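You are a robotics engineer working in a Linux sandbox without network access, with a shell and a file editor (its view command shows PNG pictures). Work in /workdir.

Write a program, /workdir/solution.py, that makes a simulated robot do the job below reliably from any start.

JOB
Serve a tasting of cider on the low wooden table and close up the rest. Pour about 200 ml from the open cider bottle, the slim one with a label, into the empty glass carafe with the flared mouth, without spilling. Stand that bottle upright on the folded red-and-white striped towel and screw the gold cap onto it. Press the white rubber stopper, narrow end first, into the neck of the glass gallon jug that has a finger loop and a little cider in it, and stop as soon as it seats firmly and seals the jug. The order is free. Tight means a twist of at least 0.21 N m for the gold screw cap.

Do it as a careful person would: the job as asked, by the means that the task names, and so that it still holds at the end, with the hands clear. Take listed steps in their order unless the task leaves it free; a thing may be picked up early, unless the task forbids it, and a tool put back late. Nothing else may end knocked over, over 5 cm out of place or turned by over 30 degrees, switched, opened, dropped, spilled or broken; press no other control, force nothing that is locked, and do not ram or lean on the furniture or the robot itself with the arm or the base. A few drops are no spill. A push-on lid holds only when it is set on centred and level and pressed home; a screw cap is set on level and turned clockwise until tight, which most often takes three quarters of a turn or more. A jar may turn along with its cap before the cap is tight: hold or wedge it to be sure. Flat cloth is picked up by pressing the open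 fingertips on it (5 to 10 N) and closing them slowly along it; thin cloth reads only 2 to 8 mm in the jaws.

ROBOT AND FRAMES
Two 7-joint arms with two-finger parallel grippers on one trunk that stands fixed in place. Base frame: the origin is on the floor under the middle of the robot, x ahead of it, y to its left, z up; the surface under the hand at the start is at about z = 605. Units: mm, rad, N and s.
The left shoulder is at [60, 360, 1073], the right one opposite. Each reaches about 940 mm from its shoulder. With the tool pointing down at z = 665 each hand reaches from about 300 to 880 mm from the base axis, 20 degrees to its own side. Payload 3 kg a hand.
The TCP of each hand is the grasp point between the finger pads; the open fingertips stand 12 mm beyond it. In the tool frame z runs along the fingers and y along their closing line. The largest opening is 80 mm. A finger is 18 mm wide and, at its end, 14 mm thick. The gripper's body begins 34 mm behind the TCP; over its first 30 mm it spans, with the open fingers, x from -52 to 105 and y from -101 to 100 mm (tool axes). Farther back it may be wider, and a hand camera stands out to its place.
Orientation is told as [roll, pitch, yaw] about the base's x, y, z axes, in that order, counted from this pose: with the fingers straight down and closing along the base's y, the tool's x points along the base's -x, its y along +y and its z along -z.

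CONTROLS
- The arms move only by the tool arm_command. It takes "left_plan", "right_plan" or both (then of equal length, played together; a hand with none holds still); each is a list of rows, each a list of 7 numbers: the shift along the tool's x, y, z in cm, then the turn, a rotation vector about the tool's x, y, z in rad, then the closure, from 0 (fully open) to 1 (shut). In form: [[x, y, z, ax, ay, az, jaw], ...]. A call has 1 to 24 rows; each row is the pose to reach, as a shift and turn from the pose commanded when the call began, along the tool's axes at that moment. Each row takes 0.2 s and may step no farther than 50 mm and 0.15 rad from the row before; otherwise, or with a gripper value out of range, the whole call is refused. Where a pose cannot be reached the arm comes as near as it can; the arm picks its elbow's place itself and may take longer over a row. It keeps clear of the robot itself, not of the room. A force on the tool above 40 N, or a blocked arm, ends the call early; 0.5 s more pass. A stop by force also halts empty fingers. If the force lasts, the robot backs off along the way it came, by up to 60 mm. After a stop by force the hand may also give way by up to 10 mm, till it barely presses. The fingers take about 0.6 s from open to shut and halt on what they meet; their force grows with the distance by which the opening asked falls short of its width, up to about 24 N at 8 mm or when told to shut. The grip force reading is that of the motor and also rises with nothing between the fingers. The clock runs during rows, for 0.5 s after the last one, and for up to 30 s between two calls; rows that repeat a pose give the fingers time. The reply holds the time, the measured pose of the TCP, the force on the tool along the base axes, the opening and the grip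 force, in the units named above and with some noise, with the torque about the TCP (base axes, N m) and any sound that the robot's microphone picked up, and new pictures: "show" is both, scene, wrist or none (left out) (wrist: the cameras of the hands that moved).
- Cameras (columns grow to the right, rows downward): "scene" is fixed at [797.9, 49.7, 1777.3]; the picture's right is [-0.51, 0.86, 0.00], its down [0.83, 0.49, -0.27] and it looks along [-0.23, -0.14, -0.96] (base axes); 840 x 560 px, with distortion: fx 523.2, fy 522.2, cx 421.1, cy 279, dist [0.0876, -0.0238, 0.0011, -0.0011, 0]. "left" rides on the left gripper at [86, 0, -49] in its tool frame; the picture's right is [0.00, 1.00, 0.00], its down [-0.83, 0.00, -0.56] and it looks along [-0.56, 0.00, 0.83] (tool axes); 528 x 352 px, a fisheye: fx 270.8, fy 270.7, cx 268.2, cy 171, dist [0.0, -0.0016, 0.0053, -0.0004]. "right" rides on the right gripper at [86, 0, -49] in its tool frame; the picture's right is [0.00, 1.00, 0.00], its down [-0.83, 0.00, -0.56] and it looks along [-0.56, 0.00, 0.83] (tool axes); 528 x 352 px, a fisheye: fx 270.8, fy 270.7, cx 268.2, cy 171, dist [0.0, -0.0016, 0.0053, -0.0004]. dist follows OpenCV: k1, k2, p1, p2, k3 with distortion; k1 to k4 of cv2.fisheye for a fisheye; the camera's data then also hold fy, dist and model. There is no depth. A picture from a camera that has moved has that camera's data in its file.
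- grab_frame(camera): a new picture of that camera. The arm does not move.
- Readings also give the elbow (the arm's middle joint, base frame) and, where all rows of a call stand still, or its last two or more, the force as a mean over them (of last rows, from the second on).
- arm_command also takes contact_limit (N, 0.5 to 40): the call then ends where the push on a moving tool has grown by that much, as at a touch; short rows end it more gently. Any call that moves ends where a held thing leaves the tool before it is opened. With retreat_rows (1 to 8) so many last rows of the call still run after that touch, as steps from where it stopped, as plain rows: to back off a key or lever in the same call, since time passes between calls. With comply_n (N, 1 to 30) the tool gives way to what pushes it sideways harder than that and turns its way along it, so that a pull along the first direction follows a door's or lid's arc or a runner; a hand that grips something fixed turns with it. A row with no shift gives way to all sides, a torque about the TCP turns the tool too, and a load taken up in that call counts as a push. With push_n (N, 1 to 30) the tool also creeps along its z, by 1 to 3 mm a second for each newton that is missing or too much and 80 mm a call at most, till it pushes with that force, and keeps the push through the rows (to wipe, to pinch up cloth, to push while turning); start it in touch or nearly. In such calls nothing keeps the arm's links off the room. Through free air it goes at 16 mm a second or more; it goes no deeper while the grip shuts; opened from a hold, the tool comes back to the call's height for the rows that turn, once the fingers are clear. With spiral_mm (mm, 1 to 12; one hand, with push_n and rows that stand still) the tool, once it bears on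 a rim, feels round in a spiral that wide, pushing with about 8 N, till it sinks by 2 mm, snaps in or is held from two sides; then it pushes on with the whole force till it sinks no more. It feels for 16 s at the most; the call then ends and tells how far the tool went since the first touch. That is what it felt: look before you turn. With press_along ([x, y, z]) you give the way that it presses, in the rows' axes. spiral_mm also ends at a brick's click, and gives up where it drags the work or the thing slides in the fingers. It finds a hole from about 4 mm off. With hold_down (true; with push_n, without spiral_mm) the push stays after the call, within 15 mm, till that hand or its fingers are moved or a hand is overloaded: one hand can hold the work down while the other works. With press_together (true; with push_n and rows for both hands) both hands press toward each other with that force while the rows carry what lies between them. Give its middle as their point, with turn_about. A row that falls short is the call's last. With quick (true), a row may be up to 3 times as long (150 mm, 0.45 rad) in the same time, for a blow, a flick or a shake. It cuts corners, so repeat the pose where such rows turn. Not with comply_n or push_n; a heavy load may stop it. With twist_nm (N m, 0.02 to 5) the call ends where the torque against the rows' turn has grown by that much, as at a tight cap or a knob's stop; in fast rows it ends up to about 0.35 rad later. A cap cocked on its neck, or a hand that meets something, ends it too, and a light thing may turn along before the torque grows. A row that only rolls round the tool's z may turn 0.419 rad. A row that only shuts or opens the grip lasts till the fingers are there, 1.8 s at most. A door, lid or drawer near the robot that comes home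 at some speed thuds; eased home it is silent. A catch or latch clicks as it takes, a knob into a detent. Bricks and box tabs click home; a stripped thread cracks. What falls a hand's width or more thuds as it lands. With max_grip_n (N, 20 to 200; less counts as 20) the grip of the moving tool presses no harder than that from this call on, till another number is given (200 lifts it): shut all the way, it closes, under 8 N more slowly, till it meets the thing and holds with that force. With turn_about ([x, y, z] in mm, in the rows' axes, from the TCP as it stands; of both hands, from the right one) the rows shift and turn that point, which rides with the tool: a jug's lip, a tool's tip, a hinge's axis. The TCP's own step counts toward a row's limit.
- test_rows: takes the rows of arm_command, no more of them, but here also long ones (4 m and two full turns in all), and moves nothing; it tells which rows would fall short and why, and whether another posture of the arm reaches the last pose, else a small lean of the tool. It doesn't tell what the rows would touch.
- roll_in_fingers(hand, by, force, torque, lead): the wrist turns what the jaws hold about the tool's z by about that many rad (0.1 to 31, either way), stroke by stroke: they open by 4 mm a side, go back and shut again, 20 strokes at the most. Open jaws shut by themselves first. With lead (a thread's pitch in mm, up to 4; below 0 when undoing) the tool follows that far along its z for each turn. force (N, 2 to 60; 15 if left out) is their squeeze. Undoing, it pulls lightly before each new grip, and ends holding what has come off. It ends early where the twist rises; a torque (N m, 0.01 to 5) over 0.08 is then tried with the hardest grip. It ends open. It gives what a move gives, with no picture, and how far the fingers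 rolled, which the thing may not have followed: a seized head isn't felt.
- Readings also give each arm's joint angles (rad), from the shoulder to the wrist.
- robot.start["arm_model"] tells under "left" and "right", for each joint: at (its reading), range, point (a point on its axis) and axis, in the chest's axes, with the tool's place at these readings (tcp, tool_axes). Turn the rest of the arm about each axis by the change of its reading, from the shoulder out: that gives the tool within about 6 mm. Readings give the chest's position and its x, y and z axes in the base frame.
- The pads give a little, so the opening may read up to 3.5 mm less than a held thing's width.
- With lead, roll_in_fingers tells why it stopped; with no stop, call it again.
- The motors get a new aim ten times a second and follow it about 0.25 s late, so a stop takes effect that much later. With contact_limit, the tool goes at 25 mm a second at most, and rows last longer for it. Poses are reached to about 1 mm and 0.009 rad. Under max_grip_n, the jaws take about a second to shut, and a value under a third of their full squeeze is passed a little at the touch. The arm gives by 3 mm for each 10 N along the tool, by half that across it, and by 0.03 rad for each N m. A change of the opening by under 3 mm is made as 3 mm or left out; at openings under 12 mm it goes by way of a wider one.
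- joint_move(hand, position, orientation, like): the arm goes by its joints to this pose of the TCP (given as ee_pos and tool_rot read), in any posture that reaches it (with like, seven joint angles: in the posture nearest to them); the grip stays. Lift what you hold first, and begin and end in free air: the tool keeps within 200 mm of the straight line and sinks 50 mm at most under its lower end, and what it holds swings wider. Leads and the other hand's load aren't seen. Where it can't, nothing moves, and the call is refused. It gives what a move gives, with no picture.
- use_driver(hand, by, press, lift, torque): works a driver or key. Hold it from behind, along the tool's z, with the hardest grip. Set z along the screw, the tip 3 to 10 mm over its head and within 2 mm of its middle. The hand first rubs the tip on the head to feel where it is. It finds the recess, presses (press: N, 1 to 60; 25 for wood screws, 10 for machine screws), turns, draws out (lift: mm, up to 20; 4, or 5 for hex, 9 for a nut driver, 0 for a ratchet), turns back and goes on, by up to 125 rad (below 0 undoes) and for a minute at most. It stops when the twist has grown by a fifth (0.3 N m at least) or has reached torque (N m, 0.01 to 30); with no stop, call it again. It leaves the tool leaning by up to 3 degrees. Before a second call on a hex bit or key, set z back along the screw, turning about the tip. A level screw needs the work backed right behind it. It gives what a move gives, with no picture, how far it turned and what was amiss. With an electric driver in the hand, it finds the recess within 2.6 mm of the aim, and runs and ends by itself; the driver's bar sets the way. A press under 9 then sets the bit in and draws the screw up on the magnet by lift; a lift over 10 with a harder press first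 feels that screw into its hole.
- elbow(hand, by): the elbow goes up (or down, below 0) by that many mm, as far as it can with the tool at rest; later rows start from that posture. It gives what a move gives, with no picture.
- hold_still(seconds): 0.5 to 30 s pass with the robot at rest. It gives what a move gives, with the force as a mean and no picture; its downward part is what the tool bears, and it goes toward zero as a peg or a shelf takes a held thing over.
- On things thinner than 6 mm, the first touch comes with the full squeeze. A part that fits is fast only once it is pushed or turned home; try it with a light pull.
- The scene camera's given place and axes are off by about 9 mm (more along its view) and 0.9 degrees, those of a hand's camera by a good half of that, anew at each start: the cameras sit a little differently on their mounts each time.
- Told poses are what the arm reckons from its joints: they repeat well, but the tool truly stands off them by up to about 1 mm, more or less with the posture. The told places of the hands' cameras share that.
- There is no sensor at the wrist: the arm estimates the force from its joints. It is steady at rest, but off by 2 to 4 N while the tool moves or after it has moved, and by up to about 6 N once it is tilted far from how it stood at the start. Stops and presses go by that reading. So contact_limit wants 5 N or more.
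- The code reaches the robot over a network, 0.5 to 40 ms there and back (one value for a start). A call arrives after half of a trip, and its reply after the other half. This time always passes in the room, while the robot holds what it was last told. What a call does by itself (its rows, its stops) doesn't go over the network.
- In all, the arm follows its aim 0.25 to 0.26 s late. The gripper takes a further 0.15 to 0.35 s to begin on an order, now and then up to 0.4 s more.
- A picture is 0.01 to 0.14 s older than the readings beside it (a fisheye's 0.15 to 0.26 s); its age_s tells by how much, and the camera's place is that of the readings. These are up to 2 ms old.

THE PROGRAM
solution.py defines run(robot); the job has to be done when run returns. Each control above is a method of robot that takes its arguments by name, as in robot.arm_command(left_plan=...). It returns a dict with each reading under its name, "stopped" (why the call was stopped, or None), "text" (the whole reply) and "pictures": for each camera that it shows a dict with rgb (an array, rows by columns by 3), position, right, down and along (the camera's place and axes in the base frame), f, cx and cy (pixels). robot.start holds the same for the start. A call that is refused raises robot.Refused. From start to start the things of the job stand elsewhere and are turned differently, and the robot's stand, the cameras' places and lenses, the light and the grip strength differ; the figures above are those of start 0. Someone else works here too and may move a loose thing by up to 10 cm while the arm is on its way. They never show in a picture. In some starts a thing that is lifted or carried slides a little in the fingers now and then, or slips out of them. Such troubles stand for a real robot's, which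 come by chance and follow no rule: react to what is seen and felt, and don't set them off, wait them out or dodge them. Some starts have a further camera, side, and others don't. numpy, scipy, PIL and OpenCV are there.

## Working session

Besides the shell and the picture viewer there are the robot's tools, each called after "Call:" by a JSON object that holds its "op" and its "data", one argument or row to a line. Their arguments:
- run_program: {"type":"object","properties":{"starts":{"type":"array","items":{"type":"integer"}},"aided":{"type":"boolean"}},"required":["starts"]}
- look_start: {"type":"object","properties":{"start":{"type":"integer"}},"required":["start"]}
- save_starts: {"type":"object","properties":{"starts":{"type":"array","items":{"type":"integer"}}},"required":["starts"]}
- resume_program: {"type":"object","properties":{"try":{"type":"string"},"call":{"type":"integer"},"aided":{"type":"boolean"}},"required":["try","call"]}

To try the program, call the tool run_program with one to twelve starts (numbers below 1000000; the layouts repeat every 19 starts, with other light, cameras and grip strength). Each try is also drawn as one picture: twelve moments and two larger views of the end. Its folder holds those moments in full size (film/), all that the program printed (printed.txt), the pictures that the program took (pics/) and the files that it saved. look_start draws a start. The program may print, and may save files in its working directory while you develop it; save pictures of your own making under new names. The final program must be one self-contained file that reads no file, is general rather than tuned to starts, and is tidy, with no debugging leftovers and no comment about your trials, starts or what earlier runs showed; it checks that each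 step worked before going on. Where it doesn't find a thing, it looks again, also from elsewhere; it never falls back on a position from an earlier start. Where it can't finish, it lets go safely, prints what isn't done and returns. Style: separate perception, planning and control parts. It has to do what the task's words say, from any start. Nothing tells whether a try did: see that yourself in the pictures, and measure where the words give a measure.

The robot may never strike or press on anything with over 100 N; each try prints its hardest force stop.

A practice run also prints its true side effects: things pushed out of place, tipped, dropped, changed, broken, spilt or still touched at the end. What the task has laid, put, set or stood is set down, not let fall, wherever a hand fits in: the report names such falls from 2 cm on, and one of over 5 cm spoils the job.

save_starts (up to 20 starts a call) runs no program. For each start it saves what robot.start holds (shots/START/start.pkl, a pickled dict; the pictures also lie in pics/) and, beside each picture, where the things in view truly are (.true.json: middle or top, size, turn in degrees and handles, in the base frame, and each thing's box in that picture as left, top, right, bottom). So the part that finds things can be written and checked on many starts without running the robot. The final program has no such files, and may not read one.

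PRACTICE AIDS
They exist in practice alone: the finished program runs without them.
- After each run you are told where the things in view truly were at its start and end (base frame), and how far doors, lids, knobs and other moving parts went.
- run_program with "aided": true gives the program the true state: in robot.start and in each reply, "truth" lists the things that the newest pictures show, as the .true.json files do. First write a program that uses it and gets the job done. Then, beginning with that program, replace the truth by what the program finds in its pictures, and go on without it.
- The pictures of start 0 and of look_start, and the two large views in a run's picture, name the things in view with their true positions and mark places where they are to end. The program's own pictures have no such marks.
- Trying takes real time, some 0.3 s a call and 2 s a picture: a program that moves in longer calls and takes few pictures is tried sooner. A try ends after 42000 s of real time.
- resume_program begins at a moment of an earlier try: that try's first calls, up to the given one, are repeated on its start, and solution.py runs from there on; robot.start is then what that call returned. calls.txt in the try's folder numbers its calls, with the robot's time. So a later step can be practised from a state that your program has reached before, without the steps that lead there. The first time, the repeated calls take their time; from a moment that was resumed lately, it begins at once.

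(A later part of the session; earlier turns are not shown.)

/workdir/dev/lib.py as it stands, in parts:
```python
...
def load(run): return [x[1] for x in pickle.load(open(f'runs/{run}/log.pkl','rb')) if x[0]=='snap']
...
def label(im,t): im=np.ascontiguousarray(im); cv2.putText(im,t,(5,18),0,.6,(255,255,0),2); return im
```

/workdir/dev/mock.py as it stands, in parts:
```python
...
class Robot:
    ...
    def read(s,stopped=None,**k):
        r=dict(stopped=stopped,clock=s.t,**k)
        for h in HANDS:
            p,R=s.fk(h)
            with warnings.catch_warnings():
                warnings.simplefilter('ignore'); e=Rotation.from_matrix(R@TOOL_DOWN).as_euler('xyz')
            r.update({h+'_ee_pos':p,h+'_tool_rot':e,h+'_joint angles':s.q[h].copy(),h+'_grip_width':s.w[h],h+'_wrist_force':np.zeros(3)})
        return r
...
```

```bash
cd /workdir && cut -c1-300 runs/019_start110/printed.txt | head -120; ls runs/019_start106 runs/019_start106/film
```

```text
[   7.0 #4] TRUE bottle None -> [583. 283. 745.] tilt 0 [605.0, 885.0] tcp [ 580.  324. 1092.] [ 400. -480. 1150.] view<settled_view<sweep<survey
[   7.0 #4] TRUE carafe None -> [601. -10. 730.] tilt 0 [605.0, 855.0] tcp [ 580.  324. 1092.] [ 400. -480. 1150.] view<settled_view<sweep<survey
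[   7.0 #4] TRUE towel None -> [808. 172. 613.] tilt 0 [605.0, 622.0] tcp [ 580.  324. 1092.] [ 400. -480. 1150.] view<settled_view<sweep<survey
[   7.0 #4] TRUE jug None -> [ 497. -324.  757.] tilt 0 [605.0, 910.0] tcp [ 580.  324. 1092.] [ 400. -480. 1150.] view<settled_view<sweep<survey
[  52.7 #33] survey {'carboy': [968.5, -119.8], 'jug': [497.5, -324.0], 'carafe': [600.8, -10.0], 'bottle': [583.0, 280.5], 'towel': [806.0, 168.0], 'stopper': [430.0, -132.5], 'cap': [450.0, 30.0]} cpu 23.5
[  79.6 #38] TRUE stopper None -> [ 430. -130.  622.] tilt 0 [605.0, 638.0] tcp [ 557.  345. 1124.] [ 430. -132. 1000.] view<review<take_closure<stopper_jug
[  79.6 #38] TRUE cap None -> [450.  30. 613.] tilt 0 [605.0, 621.0] tcp [ 557.  345. 1124.] [ 430. -132. 1000.] view<review<take_closure<stopper_jug
[  82.9 #42] confirm ('stopper', array([ 432. , -125.5]), np.float32(1.02)) cpu 0.0
[  86.0 #45] confirm ('stopper', array([ 436.75, -123.64]), np.float32(1.02)) cpu 0.0
[  93.0 #50] take_hold ('stopper', True, 37.7, 25.6, array([ 428.7, -130.9,  633.1])) cpu 0.0
[  94.7 #51] take_closure  cpu 0.8
[  94.7 #52] TRUE hold stopper [-1.5 -0.3 23.8] tilt 2 z [641.0, 677.0]
[  94.7 #52] closure_slide ('stopper', array([-1.63, 14.5 ,  2.67])) cpu 0.1
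[  97.9 #54] closure_slide ('stopper', array([-1.88, 14.75,  2.01])) cpu 0.2
[ 101.5 #58] TRUE hold stopper [ 1.7 -0.2 22.1] tilt 0 z [959.0, 993.0]
[ 110.5 #64] crossed_bearings (array([ 496.53, -324.61]), np.float64(1.53)) cpu 0.0
[ 110.5 #65] closure_slide ('stopper', array([-11.5 ,  -4.5 ,  19.39])) cpu 0.1
[ 114.1 #68] arm_command glide<go<set_on_mouth<stopper_jug STOP stopped in row 1 (right hand): the force on the tool passed its limit at 45 N (the reading HEARD None [ 556.8  346.3 1124.1] [ 506.  -321.4  942.8] {}
[ 116.2 #70] arm_command glide<set_on_mouth<stopper_jug STOP stopped in row 4 (right hand): the force on the tool changed by as much as was asked; the  HEARD None [ 556.7  345.5 1124.1] [ 505.8 -321.3  943. ] {}
[ 133.3 #72] TRUE jug [ 497. -324.  757.] -> [ 495. -325.  759.] tilt 1 [604.0, 913.0] tcp [ 557.  346. 1124.] [ 500. -323.  943.] view<check_hold<check_hold<set_on_mouth<stopper_jug
[ 133.3 #72] closure_slide ('stopper', array([ 1.  , -3.88, 22.73])) cpu 0.2
[ 133.3 #72] !! set_on_mouth the stopper did not find the mouth of the jug
[ 133.3 #72] !! stopper_jug the stopper did not find the mouth of the jug
Starting afresh: the stopper did not find the mouth of the jug.
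[ 133.3 #73] closure_slide ('stopper', array([ 1.  , -3.88, 22.73])) cpu 0.2
[ 133.3 #73] take_closure  cpu 0.0
[ 133.3 #74] closure_slide ('stopper', array([ 1.25, -4.12, 22.06])) cpu 0.2
[ 134.7 #76] closure_slide ('stopper', array([ 3.88, -4.75, 22.73])) cpu 0.2
[ 153.4 #90] crossed_bearings (array([ 497.23, -324.6 ]), np.float64(1.48)) cpu 0.0
[ 153.4 #91] closure_slide ('stopper', array([ 2.25, -5.  , 22.06])) cpu 0.1
[ 154.8 #92] arm_command glide<go<set_on_mouth<stopper_jug STOP stopped in row 2 (right hand): the force on the tool passed its limit at 52 N (the reading HEARD None [ 556.8  345.7 1123.9] [ 493.4 -327.1  950.3] {}
[ 154.8 #92] !! set_on_mouth the right hand met something on its way
[ 154.8 #92] !! stopper_jug the right hand met something on its way
Starting afresh: the right hand met something on its way.
[ 154.8 #93] TRUE jug [ 495. -325.  759.] -> [ 497. -324.  757.] tilt 0 [605.0, 910.0] tcp [ 557.  346. 1124.] [ 493. -327.  950.] view<check_hold<check_hold<regroup
[ 154.8 #93] closure_slide ('stopper', array([ 2.5 , -5.25, 22.06])) cpu 0.1
[ 154.8 #93] take_closure  cpu 0.0
[ 154.8 #94] closure_slide ('stopper', array([ 2.5 , -5.25, 22.06])) cpu 0.2
[ 156.0 #96] closure_slide ('stopper', array([ 3.12, -4.75, 22.73])) cpu 0.2
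[ 172.4 #108] crossed_bearings (array([ 496.78, -325.28]), np.float64(1.41)) cpu 0.0
[ 172.4 #109] closure_slide ('stopper', array([ 4.12, -7.12, 20.72])) cpu 0.1
[ 177.0 #114] arm_command glide<set_on_mouth<stopper_jug STOP stopped in row 4 (right hand): the force on the tool changed by as much as was asked; the  HEARD None [ 556.7  345.8 1123.9] [ 494.8 -330.   944.1] {}
[ 193.7 #116] TRUE jug [ 497. -324.  757.] -> [ 499. -328.  759.] tilt 2 [604.0, 915.0] tcp [ 557.  346. 1124.] [ 500. -335.  945.] view<check_hold<check_hold<set_on_mouth<stopper_jug
[ 193.7 #116] TRUE hold stopper [ 0.3 -0.7 15.5] tilt 25 z [903.0, 956.0]
[ 193.7 #116] closure_slide ('stopper', array([ 0.  ,  7.25, -8.69])) cpu 0.2
[ 193.7 #116] !! set_on_mouth the stopper did not find the mouth of the jug
[ 193.7 #116] !! stopper_jug the stopper did not find the mouth of the jug
Starting afresh: the stopper did not find the mouth of the jug.
[ 193.7 #117] closure_slide ('stopper', array([  0.75,   8.75, -14.71])) cpu 0.1
[ 193.7 #117] take_closure  cpu 0.0
[ 193.7 #118] closure_slide ('stopper', array([-0.25,  7.25, -8.69])) cpu 0.2
[ 195.1 #120] TRUE jug [ 499. -328.  759.] -> [ 497. -325.  757.] tilt 0 [605.0, 910.0] tcp [ 557.  346. 1124.] [ 500. -338.  999.] view<check_hold<check_hold<find_rim<set_on_mouth
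[ 195.1 #120] closure_slide ('stopper', array([ 0.13, -3.5 , 22.73])) cpu 0.1
[ 213.3 #133] crossed_bearings (array([ 496.81, -324.24]), np.float64(1.54)) cpu 0.0
[ 213.3 #134] closure_slide ('stopper', array([-1.5 ,  9.  , -5.01])) cpu 0.2
[ 221.0 #139] arm_command glide<set_on_mouth<stopper_jug STOP stopped in row 12 (right hand): the force on the tool changed by as much as was asked; the HEARD None [ 556.8  345.8 1123.8] [ 496.1 -324.5  942.1] {}
[ 226.4 #140] arm_command set_on_mouth<stopper_jug STOP stopped in row 5 (right hand): it sank and bears again, or is held from two sides; the com HEARD None [ 556.8  345.7 1123.8] [ 495.6 -326.8  931.9] {}
[ 226.4 #141] closure_slide ('stopper', array([ 0.75,  7.  , -2.67])) cpu 0.1
[ 226.4 #141] set_on_mouth  cpu 1.5
[ 235.5 #147] arm_command glide<press_stopper<stopper_jug STOP stopped in row 3 (right hand): the force on the tool changed by as much as was asked; the  HEARD None [ 556.9  345.5 1123.7] [ 496.1 -326.2  944. ] {}
[ 242.6 #157] arm_command press_stopper<stopper_jug STOP  HEARD snap [ 556.4  345.7 1123.9] [ 495.8 -326.3  943.1] {}
[ 245.7 #160] stopper_jug  cpu 1.6
[ 251.6 #164] plan_pour (32, array([12.65]), array([0.48])) cpu 0.8
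[ 258.0 #170] confirm ('bottle', array([582.75, 281.  ]), np.float64(0.86)) cpu 0.0
[ 261.7 #174] confirm ('bottle', array([583.75, 279.25]), np.float64(0.91)) cpu 0.0
[ 264.9 #178] confirm ('bottle', array([582.5, 282. ]), np.float64(0.84)) cpu 0.0
[ 271.2 #181] take_hold ('bottle', True, 73.8, 25.3, array([583.7, 286.6, 735. ])) cpu 0.0
[ 271.2 #182] TRUE hold bottle [-10.   -0.1   3.7] tilt 0 z [605.0, 885.0]
[ 271.2 #182] take_bottle  cpu 2.4
[ 271.2 #182] plan_pour (4, array([12.65]), array([0.47])) cpu 0.2
[ 271.2 #182] plan_lookout (51, np.float64(-3.3333333333333335)) cpu 1.6
[ 271.2 #182] plan_lookout (51, np.float64(3.4163856378569766)) cpu 1.1
[ 271.2 #182] plan_lookout (52, np.float64(4.666666666666666)) cpu 0.9
[ 271.2 #182] plan_lookout (52, np.float64(10.186481163436827)) cpu 1.0
[ 283.1 #187] TRUE carboy None -> [ 967. -118.  819.] tilt 0 [605.0, 1033.0] tcp [584. 287. 735.] [ 694. -171.  797.] view<review<check_aim<serve
[ 283.1 #187] confirm ('carafe', array([601.25, -10.25]), np.float64(0.83)) cpu 0.0
[ 283.1 #188] bottle_slide 0.0 cpu 0.0
[ 289.1 #191] TRUE hold bottle [-3.   0.3  3.6] tilt 0 z [647.0, 928.0]
[ 290.2 #193] confirm ('carafe', array([600.75,  -9.25]), np.float64(0.8)) cpu 0.0
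[ 290.2 #194] bottle_slide 0.0 cpu 0.0
[ 295.7 #197] confirm ('carafe', array([600.25,  -9.25]), np.float64(0.94)) cpu 0.0
[ 295.7 #198] bottle_slide 0.0 cpu 0.0
[ 298.4 #201] confirm ('carafe', array([602.25, -12.75]), np.float64(0.9)) cpu 0.0
[ 298.4 #202] bottle_slide 0.0 cpu 0.0
[ 298.4 #202] cider_in_carafe (0.0, np.float64(64.2)) cpu 0.0
[ 315.4 #211] cider_in_carafe (0.0, np.float64(63.9)) cpu 0.0
The carafe holds about 200 ml.
[ 319.2 #213] serve  cpu 8.1
[ 319.2 #214] take_bottle  cpu 0.0
[ 326.1 #219] plan_standing (73, array([16.82]), array([0.47])) cpu 0.4
[ 334.8 #223] arm_command glide<lower_bottle<stand_for_capping<cap_bottle STOP stopped in row 4 (left hand): the force on the tool changed by as much as was asked; the c HEARD None [514.4 134.2 742.8] [ 557.8 -345.6 1123.6] {}
[ 334.8 #224] lower_bottle  cpu 0.0
[ 338.5 #227] take_hold ('bottle', True, 73.8, 25.1, array([514.2, 134. , 735.1])) cpu 0.0
[ 338.5 #228] TRUE hold bottle [-9.9  0.3  3.1] tilt 0 z [605.0, 885.0]
[ 338.5 #228] stand_for_capping  cpu 1.0
[ 347.1 #235] confirm ('cap', array([449.5,  29.5]), np.float32(1.0)) cpu 0.0
[ 350.2 #238] confirm ('cap', array([451.75,  31.5 ]), np.float32(1.01)) cpu 0.0
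[ 355.7 #241] take_hold ('cap', True, 32.0, 25.0, array([448.3,  28.1, 618.8])) cpu 0.0
[ 357.4 #242] take_closure  cpu 0.5
[ 357.4 #243] TRUE hold cap [-2.3 -0.   6. ] tilt 0 z [656.0, 672.0]
[ 357.4 #243] closure_slide ('cap', array([-2.75,  1.38,  1.34])) cpu 0.1
[ 360.9 #245] closure_slide ('cap', array([-2.5 ,  1.25,  0.67])) cpu 0.1
[ 368.8 #252] crossed_bearings (array([514.63, 132.16]), np.float64(1.93)) cpu 0.0
[ 368.8 #253] closure_slide ('cap', array([-3.  ,  1.38,  0.67])) cpu 0.1
[ 376.4 #258] arm_command glide<set_on_mouth<cap_bottle STOP stopped in row 8 (right hand): the force on the tool changed by as much as was asked; the  HEARD None [514.1 134.1 735. ] [516.2 129.9 889. ] {}
[ 376.4 #259] closure_slide ('cap', array([-2.75,  1.13,  0.  ])) cpu 0.1
[ 376.4 #259] set_on_mouth  cpu 1.2
[ 380.8 #264] centre_on_cap  cpu 0.0
[ 416.9 #265] roll_in_fingers screw_tight<cap_bottle STOP the twist at the wrist rose to the torque asked for HEARD None [514.1 134.  735. ] [514.6 130.6 885.8] {'fingers rolled': 4.503, 'strokes': 5}
[ 418.6 #266] screw_tight  cpu 0.0
[ 418.6 #266] cap_bottle  cpu 2.8
[ 418.6 #267] TRUE cap [515. 131. 883.] -> [515. 131. 880.] tilt 0 [872.0, 888.0] tcp [514. 134. 735.] [515. 131. 886.] view<check_hold<regroup
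[ 418.6 #267] take_bottle  cpu 0.0
[ 423.9 #271] plan_standing (6, array([27.59]), array([0.49])) cpu 0.1
[ 429.5 #274] TRUE cap [515. 131. 880.] -> [806. 169. 948.] tilt 0 [940.0, 956.0] tcp [804. 173. 802.] [ 558. -344. 1123.] view<check_hold<carry_bottle<stand_on_towel
[ 436.8 #278] arm_command glide<lower_bottle<stand_on_towel STOP stopped in row 8 (left hand): the force on the tool changed by as much as was asked; the c HEARD None [804.4 172.1 751.5] [ 557.8 -343.9 1122.9] {}
[ 436.8 #279] TRUE cap [806. 169. 948.] -> [806. 170. 897.] tilt 0 [889.0, 905.0] tcp [804. 172. 752.] [ 558. -344. 1123.] view<check_hold<lower_bottle<stand_on_towel
[ 436.8 #279] lower_bottle  cpu 0.0
[ 448.2 #287] TRUE bottle [806. 170. 762.] -> [806. 170. 758.] tilt 0 [618.0, 898.0] tcp [ 558.  345. 1124.] [ 558. -344. 1123.] view<review<stand_on_towel
[ 448.2 #287] TRUE cap [806. 170. 897.] -> [806. 170. 893.] tilt 0 [885.0, 901.0] tcp [ 558.  345. 1124.] [ 558. -344. 1123.] view<review<stand_on_towel
runs/019_start106:
calls.txt
film
film.png
log.pkl
pics
printed.txt
solution.py

runs/019_start106/film:
00_0s.png
01_22s.png
02_74s.png
03_94s.png
04_119s.png
05_141s.png
06_176s.png
07_210s.png
08_260s.png
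09_338s.png
10_419s.png
11_467s.png
```

```bash
cd /workdir && cat dev/mont.py && cat > dev/y2.py <<'E'
exec(open('dev/lib.py').read())
L=load(sys.argv[1]); ns=[int(a) for a in sys.argv[2:]]
ims=[label(x['pic']['rgb'].copy(),f"{x['n']} {x['cam']}") for x in L if x['n'] in ns]
while len(ims)%3: ims.append(ims[0]*0)
cv2.imwrite('pics/y2.png',np.vstack([np.hstack(ims[i:i+3]) for i in range(0,len(ims),3)])[...,::-1])
E
python3 dev/y2.py 019_start106 191 199 204 211 212 215; cat src/c_perception.py
```

```text
import pickle,sys,numpy as np,cv2
from PIL import Image
def mont(ims,cols,out,scale=1,labels=None):
    H=max(i.shape[0] for i in ims);W=max(i.shape[1] for i in ims)
    o=[]
    for k,i in enumerate(ims):
        c=np.zeros((H,W,3),np.uint8); c[:i.shape[0],:i.shape[1]]=i if i.ndim==3 else i[...,None]
        if scale!=1: c=cv2.resize(c,None,fx=scale,fy=scale,interpolation=cv2.INTER_CUBIC if scale>1 else cv2.INTER_AREA)
        if labels: cv2.putText(c,str(labels[k]),(5,18),0,.6,(255,0,255),2)
        o.append(c)
    while len(o)%cols: o.append(o[0]*0)
    Image.fromarray(np.vstack([np.hstack(o[i:i+cols]) for i in range(0,len(o),cols)])).save(out)
if __name__=='__main__':
    L=[x[1] for x in pickle.load(open(sys.argv[1]+'/log.pkl','rb')) if x[0]=='snap']
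    sel=eval(sys.argv[2]) if len(sys.argv)>2 else range(len(L))
    L=[(i,L[i]) for i in sel]
    mont([x['pic']['rgb'] for i,x in L],int(sys.argv[3]) if len(sys.argv)>3 else 3,'dev/m.png',float(sys.argv[4]) if len(sys.argv)>4 else 1,[f"{i}:{x['tag']}" for i,x in L])
# ----------------------------------------------------------------------------------------------
# Perception
# ----------------------------------------------------------------------------------------------

NO_BALLS = np.zeros((0, 4))
FIELD_OF_VIEW = 1.04      # rad off the axis; the corners beyond it are dark
TABLE_AREA = (290.0, 1090.0, -500.0, 400.0)
TABLE_MIDDLE = (420.0, 860.0, -260.0, 220.0)
WOOD, GOLD, WHITE, RED = range(4)
PLAIN_SCORES = {"carboy": 0.4, "jug": 0.55, "carafe": 0.5, "bottle": 0.42, "towel": 0.7, "stopper": 0.85, "cap": 0.85,
                "mouth": 0.25}
FOUND, GONE = 0.6, 0.3
FARTHEST_MOVE = 120.0
WIDEST_SLIDE, LEAST_SLIDE = np.array([15, 15, 0.7]), np.array([2.5, 3.2, 0.1])      # of a closure in the fingers

# Straight edges of the open finger at +y, from end to end in the tool's frame, bright side to the right.
FINGER_EDGES = np.array([
    [9.24, -47.68, 10.50, 9.41, -47.71, -3.70], [9.04, -46.53, -4.57, -8.99, -46.21, -4.81],
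    [7.22, -37.89, 11.71, 7.26, -47.59, 11.85], [9.27, -52.81, -3.72, 9.54, -52.55, 9.90],
    [11.65, -62.61, -21.19, 9.86, -53.62, -4.73], [-8.31, -46.07, -3.93, -8.63, -53.65, -18.25],
    [10.78, -63.32, -30.68, 10.92, -63.20, -21.07]]).reshape(-1, 2, 3)


def area_grid(area, step):
    return np.stack(np.meshgrid(np.arange(*area[:2], step), np.arange(*area[2:], step), indexing="ij"), -1)


def blurred(image, sigma):
    return cv2.GaussianBlur(image, (0, 0), sigma)


def sample(image, pixels):
    """The image's values at any array of (column, row) places; zero outside."""
    flat = pixels.reshape(-1, 2).astype(np.float32)
    padded = np.concatenate([flat, np.zeros((-len(flat) % 1024, 2), np.float32)]).reshape(-1, 1024, 2)
    values = cv2.remap(image, padded, None, cv2.INTER_LINEAR)
    return values.reshape(-1, *image.shape[2:])[:len(flat)].reshape(pixels.shape[:-1] + image.shape[2:])


def ramp(values, low, high):
    return np.clip((values - low) / (high - low), 0, 1)


def finger_balls(opening):
    """Balls in the tool's frame that cover the hand as its own camera sees it."""
    finger = [(0, 5, 6, 12), (0, 5, -5, 12), (0, 14, -14, 14), (0, 20, -27, 15)]
    return np.array([(x, side * (opening / 2 + y), z, radius) for x, y, z, radius in finger for side in (1, -1)]
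                    + [(0, y, -64, 36) for y in (-100, -70, -35, 0, 35, 70, 100)], float)


def placed(balls, place, axes):
    return np.c_[place + balls[:, :3] @ axes.T, balls[:, 3]]


class View:
    """A picture of a hand camera. Balls that stand for the arms hide what lies behind them."""

    def __init__(self, picture, mount=np.zeros(6), wood=np.zeros(2), balls=NO_BALLS):
        self.picture, self.wood, self.balls = picture, wood, balls
        self.rgb = picture["rgb"].astype(np.float32)
        self.focal, self.centre = np.array([picture["f"], picture["fy"]]), np.array([picture["cx"], picture["cy"]])
        self.told_axes = squared_up(np.c_[picture["right"], picture["down"], picture["along"]])
        self.mounted(mount)

    def mounted(self, mount):
        """Correct the told pose by a shift and a turn along the camera's own axes."""
        self.mount = mount
        self.eye, self.axes = self.picture["position"] + self.told_axes @ mount[:3], self.told_axes @ turn(mount[3:])
        return self

    def in_tool_frame(self):
        right, down, along = CAMERA_AXES.T
        return View(dict(self.picture, position=CAMERA_PLACE, right=right, down=down, along=along), self.mount, self.wood)

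    def stretch(self, angle):
        return np.polyval([*self.picture["dist"][3::-1], 1.0], angle ** 2)

    def project(self, points):
        local = (points - self.eye) @ self.axes
        across = np.hypot(local[..., 0], local[..., 1]) + 1e-9
        angle = np.arctan2(across, local[..., 2])
        return local[..., :2] * (angle * self.stretch(np.minimum(angle, 1.3)) / across)[..., None] * self.focal + self.centre

    def depth_behind(self, balls):
        """How far the camera sees, for every fourth pixel."""
        rows, columns = np.mgrid[:self.rgb.shape[0]:4, :self.rgb.shape[1]:4]
        flat = (np.stack([columns, rows], -1) - self.centre) / self.focal
        bent = np.linalg.norm(flat, axis=-1, keepdims=True) + 1e-9
        angle = bent / self.stretch(bent)
        rays = np.concatenate([flat / bent * np.sin(angle), np.cos(angle)], -1) @ self.axes.T
        offsets = balls[:, :3] - self.eye
        along = rays @ offsets.T
        inside = balls[:, 3] ** 2 - (offsets ** 2).sum(1) + along ** 2
        front = along - np.sqrt(np.maximum(inside, 0))
        depth = np.where((inside > 0) & (front > 0), front, 5000.0).min(-1, initial=5000.0)
        depth[angle[..., 0] > FIELD_OF_VIEW] = 0
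        return depth.astype(np.float32)

    @cached_property
    def depth(self):
        return self.depth_behind(self.balls)

    def shows(self, points, pixels, depth=None):
        """1 for the points that are in plain sight, else 0."""
        nearness = 1 / np.maximum(self.depth if depth is None else depth, 1) - 1
        return (sample(nearness, pixels / 4) + 1) * np.linalg.norm(points - self.eye, axis=-1) < 1

    @cached_property
    def edges(self):
        """Edge direction as a doubled angle, with a length near 1 on any clear edge."""
        smooth = blurred(np.sqrt(self.rgb), 0.7)
        across, down = cv2.Sobel(smooth, -1, 1, 0), cv2.Sobel(smooth, -1, 0, 1)
        parts = [across ** 2 - down ** 2, 2 * across * down, across ** 2 + down ** 2]
        tensor = blurred(np.dstack([part.sum(2) for part in parts]), 0.7)
        return tensor[..., :2] / (tensor[..., 2:] + 6 * np.median(tensor[..., 2]) + 1e-6)

    @cached_property
    def tint(self):
        """Log ratios of red to green and of green to blue, less those of the table's wood."""
        light = np.log(blurred(self.rgb, 0.8) + 4)
        return (light[..., :2] - light[..., 1:] - self.wood).astype(np.float32)

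    @cached_property
    def colours(self):
        """How much each pixel looks like wood, gold, white and red."""
        red, yellow = self.tint[..., 0], self.tint[..., 1]
        return np.dstack([ramp(np.hypot(red, 0.6 * yellow), 0.17, 0.1),
                          ramp(yellow, 0.2, 0.45),
                          ramp(-red - yellow, 0.17, 0.3) * ramp(self.rgb.mean(2), 30, 60),
                          ramp(red - yellow, 0.25, 0.55) * ramp(red, 0.0, 0.2)]).astype(np.float32)


def about_the_tcp(change):
    """A camera mount that is turned about the TCP, not about the lens."""
    pivot = -CAMERA_AXES.T @ CAMERA_PLACE
    return np.r_[change[:3] + pivot - turn(change[3:]) @ pivot, change[3:]]


def mount_from_fingers(views):
    """The mount that lays the edges of the open fingers onto their mean picture."""
    ends = np.concatenate([FINGER_EDGES, FINGER_EDGES[:, ::-1] * [1, -1, 1]])
    points = (ends[:, :1] + (ends[:, 1:] - ends[:, :1]) * np.linspace(0.12, 0.88, 12)[:, None]).reshape(-1, 3)
    onward = points + np.repeat(0.1 * unit(ends[:, 1] - ends[:, 0]), 12, axis=0)
    whiteness = np.mean([np.sqrt(view.rgb.min(2)) for view in views], 0)
    camera, scale = views[0].in_tool_frame(), np.array([1, 1, 1, 0.003, 0.003, 0.003])

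    def misfit(change, slopes, shifts=np.zeros(3)):
        camera.mounted(about_the_tcp(change * scale))
        moved = (shifts @ CAMERA_AXES.T)[..., None, :]
        pixels = camera.project(points - moved)
        along = unit(camera.project(onward - moved) - pixels)
        down, across = (map_coordinates(slope, np.moveaxis(pixels, -1, 0)[::-1], order=1) for slope in slopes)
        rise = down * along[..., 0] - across * along[..., 1]
        fingers = (np.sign(rise) * np.sqrt(np.abs(rise) + 0.05)).reshape(*rise.shape[:-1], 2, -1).mean(-1)
        return 2e-4 * change[3:] @ change[3:] - fingers.mean(-1) + 0.25 * np.ptp(fingers, axis=-1)

    slopes = {sigma: np.gradient(blurred(whiteness, sigma)) for sigma in (3, 2, 0.9)}
    shifts = np.stack(combinations(np.arange(-15, 15.1, 1.25), np.arange(-15, 15.1, 1.25), np.arange(-24, 25, 3.0)), 1)
    fits = []
    for shift in shifts[np.argsort(misfit(np.zeros(6), slopes[3], shifts))[:3]]:
        change = np.r_[shift, 0, 0, 0]
        for sigma in (2, 0.9):
            change = minimize(misfit, change, (slopes[sigma],), "Powell", options=dict(xtol=1e-2, ftol=1e-5)).x
        fits.append(change)
    return about_the_tcp(min(fits, key=lambda fit: misfit(fit, slopes[0.9])) * scale)


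def mount_from_grain(views, mount):
    """The mount, tilted about the TCP till the table's grain agrees between the views."""
    table, grains, seen = at_height(area_grid(TABLE_AREA, 3.0), TABLE_Z).reshape(-1, 3), [], 0
    for view in views:
        far = cv2.resize(view.depth, view.rgb.shape[1::-1]) > 4000
        bare = cv2.erode((far & (view.colours[..., WOOD] > 0.1)).astype(np.float32), np.ones((11, 11)))
        light = np.log(view.rgb.mean(2) + 8)
        grain = blurred(light, 1.0) - blurred(light, 3.0)
        grains.append(np.dstack([np.tanh(grain / (2.2 * np.median(np.abs(grain[bare > 0])))) * bare, bare]))
        seen = seen + sample(bare, view.mounted(mount).project(table))
    table = table[seen > 1.5]

    def tilted(milliradians):
        tilt = about_the_tcp(np.r_[0, 0, 0, milliradians / 1000, 0])
        return np.r_[tilt[:3] + turn(tilt[3:]) @ mount[:3], turn_vector(turn(tilt[3:]) @ turn(mount[3:]))]

    def discord(milliradians):
        grain, bare = np.array([sample(image, view.mounted(tilted(milliradians)).project(table))
                                for view, image in zip(views, grains)]).transpose(2, 0, 1)
        return -(grain.sum(0) ** 2 - (grain ** 2).sum(0)).sum() / ((grain ** 2 * (bare.sum(0) - bare)).sum() + 1e-6)

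    guess = min(grid_around(0, 16, 4.0), key=discord)
    simplex = guess + np.array([[0, 0], [2, 0], [0, 2]])
    return tilted(minimize(discord, guess, method="Nelder-Mead", options=dict(initial_simplex=simplex, xatol=0.1, fatol=1)).x)


def calibrate(views):
    """A camera's mount and its tint of wood, from views of the table with the fingers open."""
    middle = at_height(area_grid(TABLE_MIDDLE, 10.0), TABLE_Z)
    wood = np.median(np.concatenate([sample(view.tint, view.project(middle))[view.shows(middle, view.project(middle))]
                                     for view in views]), 0)
    views = [View(view.picture, wood=wood, balls=view.balls) for view in views]
    return mount_from_grain(views, mount_from_fingers(views)), wood


def outline_match(views, shape, feet, frames=None, blur=0.0):
    """For each foot, how well the shape's outline lies on edges, and in how many views' worth it shows."""
    match, shown, whole = 0.0, 0.0, 0.0
    for view in views:
        if frames is None:
            points, outward, weights = shape.outline(view.eye - feet)
        else:
            points, outward, weights = shape.outline(((view.eye - feet)[:, None] @ frames)[:, 0])
            points, outward = points @ frames.transpose(0, 2, 1), outward @ frames.transpose(0, 2, 1)
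        points = points + feet[:, None]
        pixels = view.project(points)
        across, down = np.moveaxis(view.project(points + 0.2 * outward) - pixels, -1, 0)
        edges = sample(blurred(view.edges, blur) if blur else view.edges, pixels)
        agreement = (edges[..., 0] * (across ** 2 - down ** 2) + edges[..., 1] * 2 * across * down) / (across ** 2 + down ** 2 + 1e-12)
        visible = weights * view.shows(points, pixels)
        match, shown, whole = match + (agreement * visible).sum(1), shown + visible.sum(1), whole + weights.sum(1)
    return match / (shown + 0.15 * whole), len(views) * shown / whole


@dataclass
class Sighting:
    """The best place found for a thing, how well it fits there and in how many views' worth it shows."""
    xy: np.ndarray
    score: float
    shown: float


def refined(views, shape, xy, reach, z=TABLE_Z):
    """The upright shape's best place within reach of xy."""
    for span, step in ((reach, max(reach / 7, 0.75)), (1.5, 0.25)):
        places = grid_around(xy, span, step)
        scores, shown = outline_match(views, shape, at_height(places, z))
        best = scores.argmax()
        xy = places[best]
    return Sighting(xy, scores[best], shown[best])


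def apart_from(places, things, margin):
    """Which of the places lie clear of the footprints of the things."""
    clear = np.ones(len(places), bool)
    for name, xy in things.items():
        radius = TOWEL_SIDE / 2 if name == "towel" else SHAPES[name].radius
        clear &= np.linalg.norm(places - xy, axis=1) > radius + margin
    return clear


def glass_balls(things):
    return np.vstack([NO_BALLS] + [standing(things[name]).balls(SHAPES[name]) for name in GLASSWARE if name in things])


def area_around(xy, reach):
    return xy[0] - reach, xy[0] + reach, xy[1] - reach, xy[1] + reach


def find_glass(views, name, area, things):
    shape = SHAPES[name]
    places = area_grid(area, 7.0).reshape(-1, 2)
    feet = at_height(places, floor_under(places, things))
    scores = np.concatenate([outline_match(views, shape, part, blur=1.5)[0]
                             for part in np.array_split(feet, 1 + len(feet) // 2000)])
    taken = {other: xy for other, xy in things.items() if other in GLASSWARE}
    best = feet[np.argmax(scores - ~apart_from(places, taken, shape.radius - 15))]
    return refined(views, shape, best[:2], 5.0, best[2])


class ColourMap:
    """The views' colours laid onto a level plane over an area and a border around it."""

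    def __init__(self, views, area, step, border, z, things):
        cells = at_height(area_grid(np.add(area, np.array([-1, 1, -1, 1]) * border * step), step), z)
        self.colours, self.shown = 0.0, 0.0
        for view in views:
            pixels = view.project(cells)
            through_glass = ~view.shows(cells, pixels, view.depth_behind(glass_balls(things)))
            weight = (view.shows(cells, pixels) * np.where(through_glass, 0.1, 1.0)).astype(np.float32)
            self.colours, self.shown = self.colours + sample(view.colours, pixels) * weight[..., None], self.shown + weight
        self.inner = (slice(border, -border),) * 2
        self.places = cells[self.inner].reshape(-1, 3)[:, :2]
        self.offsets = grid_around(0, border * step, step).reshape(2 * border + 1, -1, 2)

    def mean(self, image, patch):
        """The image's mean under the patch, for each place of the area."""
        return cv2.filter2D(image, -1, (patch / patch.sum()).astype(np.float32))[self.inner].ravel()

    def share(self, colour, patch):
        return self.mean(self.colours[..., colour], patch) / (self.mean(self.shown, patch) + 0.15)

    def best(self, scores, patch):
        index = scores.argmax()
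        return Sighting(self.places[index], scores[index], self.mean(self.shown, patch)[index])


def find_small(views, name, area, things):
    """The cap or the stopper, however it lies: a spot of its colour with wood around it."""
    plane = ColourMap(views, area, 2.5, 20, TABLE_Z + SHAPES[name].height / 2, things)
    radius = np.linalg.norm(plane.offsets, axis=-1)
    spot, ring, colour = radius < 17, (radius > 34) & (radius < 48), GOLD if name == "cap" else WHITE
    scores = (plane.share(colour, spot) - 1.5 * plane.share(colour, ring)) * ramp(plane.share(WOOD, ring), 0.1, 0.4)
    return plane.best(scores * apart_from(plane.places, things, 10), spot)


def find_towel(views, area, things):
    """A square of cloth with red stripes in it and wood around it."""
    plane = ColourMap(views, area, 4.0, 36, TABLE_Z + TOWEL_HEIGHT / 2, things)
    red, white, wood = (plane.colours[..., colour] / (plane.shown + 0.15) for colour in (RED, WHITE, WOOD))
    cloth, sightings = 2.5 * red + 0.3 * white - wood, []
    for angle in np.radians(np.arange(0, 90, 10)):
        out = np.abs(plane.offsets @ about_z(angle)[:2, :2]).max(-1) - TOWEL_SIDE / 2
        inside, around = ramp(out, 2, -2), ramp(out, 2, 6) * (out < 26)
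        scores = (plane.mean(cloth, inside) - 0.6 * plane.mean(cloth, around)) * ramp(plane.mean(red, inside), 0.01, 0.08)
        sightings.append(plane.best(scores, inside))
    return max(sightings, key=lambda sighting: sighting.score)


def find_worktop(views, things):
    """The outline of the largest stretch of bare wood."""
    plane = ColourMap(views, TABLE_AREA, 10.0, 2, TABLE_Z, things)
    patch = np.ones((3, 3))
    bare = (plane.share(WOOD, patch) > 0.7) & (plane.mean(plane.shown, patch) > 2.5)
    patches = cv2.connectedComponents(bare.reshape(area_grid(TABLE_AREA, 10.0).shape[:2]).astype(np.uint8))[1].ravel()
    largest = 1 + np.argmax(np.bincount(patches, minlength=2)[1:])
    return cv2.convexHull(np.vstack([plane.places[patches == largest], *things.values()]).astype(np.float32))


def find(views, name, area, things):
    """Search an area for one thing, given the known places. A plain sighting scores about 1."""
    others = {other: xy for other, xy in things.items() if other != name}
    if name == "towel":
        sighting = find_towel(views, area, others)
    else:
        sighting = (find_glass if name in GLASSWARE else find_small)(views, name, area, others)
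    return Sighting(sighting.xy, sighting.score / PLAIN_SCORES[name], sighting.shown)


def seems_moved(views, name, things):
    """Whether the views show the thing plainly somewhere else than in its known place."""
    here = find(views, name, area_around(things[name], 3.5), things)
    if here.shown < 0.6 or here.score > 0.8:
        return False
    best = find(views, name, area_around(things[name], FARTHEST_MOVE), things)
    return best.score > max(FOUND, here.score + 0.3) and np.linalg.norm(best.xy - things[name]) > 10


def closure_slide(view, name):
    """How far the cap or stopper seems to have slid in the fingers of the hand that took the view."""
    camera, best = view.in_tool_frame(), np.zeros(3)
    for share, count, blur in ((1.0, 17, 3.0), (0.2, 9, 1.2), (0.05, 7, 0.0)):
        slides = best + np.stack(combinations(*np.outer(WIDEST_SLIDE, np.linspace(-share, share, count))), 1)
        scores = outline_match([camera], SHAPES[name], *GRIPS[name].slid(slides), blur)[0]
        best = slides[np.argmax(scores - 0.03 * np.abs(slides / WIDEST_SLIDE).sum(1))]
    return best


def bottle_slide(view, place, axes, known):
    """How far the bottle has slid along its axis in the hand at that pose, from a view of its side."""
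    return known


def crossed_bearings(views, shape, xy, z=TABLE_Z):
    """Where the lines of sight to an upright shape cross, which small faults of the shape do not shift."""
    sightings = [refined([view], shape, xy, 9.0, z) for view in views]
    points = np.array([sighting.xy for sighting in sightings])
    along = unit(points - [view.eye[:2] for view in views])
    weights = np.array([max(sighting.score, 0.01) ** 2 for sighting in sightings])[:, None, None]
    trust = weights * (np.eye(2) - 0.95 * along[:, :, None] * along[:, None, :])
    crossing = np.linalg.solve(trust.sum(0), (trust @ points[..., None]).sum(0))[:, 0]
    return Sighting(crossing, np.mean([sighting.score for sighting in sightings]) / PLAIN_SCORES["mouth"], len(views))


WALL_HEIGHTS = np.arange(-8, 60, 0.5)


def carafe_walls(view, carafe):
    """The log colours of the carafe's near wall and of its far wall, at each of WALL_HEIGHTS."""
    bearing, around = np.arctan2(*(view.eye[:2] - carafe)[::-1]), np.linspace(-0.8, 0.8, 17)
    angles = np.array([bearing + around, bearing + np.pi + 0.7 * around])
    walls = at_height(carafe, TABLE_Z) + CARAFE_BORE * heading(angles)[:, None] + np.outer(WALL_HEIGHTS, UP)[:, None]
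    return np.log(sample(view.rgb, view.project(walls)) + 6).mean(2)


def steepest_drop(profile, low, high):
    drop = np.correlate(np.pad(profile, 6, "edge"), np.r_[np.ones(6), 0, -np.ones(6)], "valid")
    return WALL_HEIGHTS[np.argmax(np.where((WALL_HEIGHTS >= low) & (WALL_HEIGHTS <= high), drop, -np.inf))]


def cider_in_carafe(walls, empty_walls):
    """The volume in the carafe, from where its walls differ from how they looked when it was empty.

    Seen from a little above, the amber of the near wall deepens steadily from the floor up to the surface.
    """
    heights, (near, far) = WALL_HEIGHTS, walls - empty_walls
    exposure = np.median(near[:10], 0)
    amber, shade = (near - exposure) @ [1, 0, -1], -(far - exposure).mean(1)
    peak = np.argmax(amber - 0.008 * np.maximum(heights - CARAFE_FLOOR, 0))
    rising = (heights < heights[peak]) & (amber > 0.06) & (amber < 0.3)
    if amber[peak] < 0.3 or rising.sum() < 3:
        return 200 * float(np.clip(amber[heights < 25].max() - 0.03, 0, 0.3))
    floor = np.clip(np.polyfit(amber[rising], heights[rising], 1)[1], CARAFE_FLOOR - 5, CARAFE_FLOOR + 5)
    level = steepest_drop(amber, heights[peak], heights[peak] + 14)
    level = 0.6 * level + 0.4 * steepest_drop(shade, level - 6, level + 6)
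    return np.pi * CARAFE_BORE ** 2 * (level - floor - 0.5) / 1000
```

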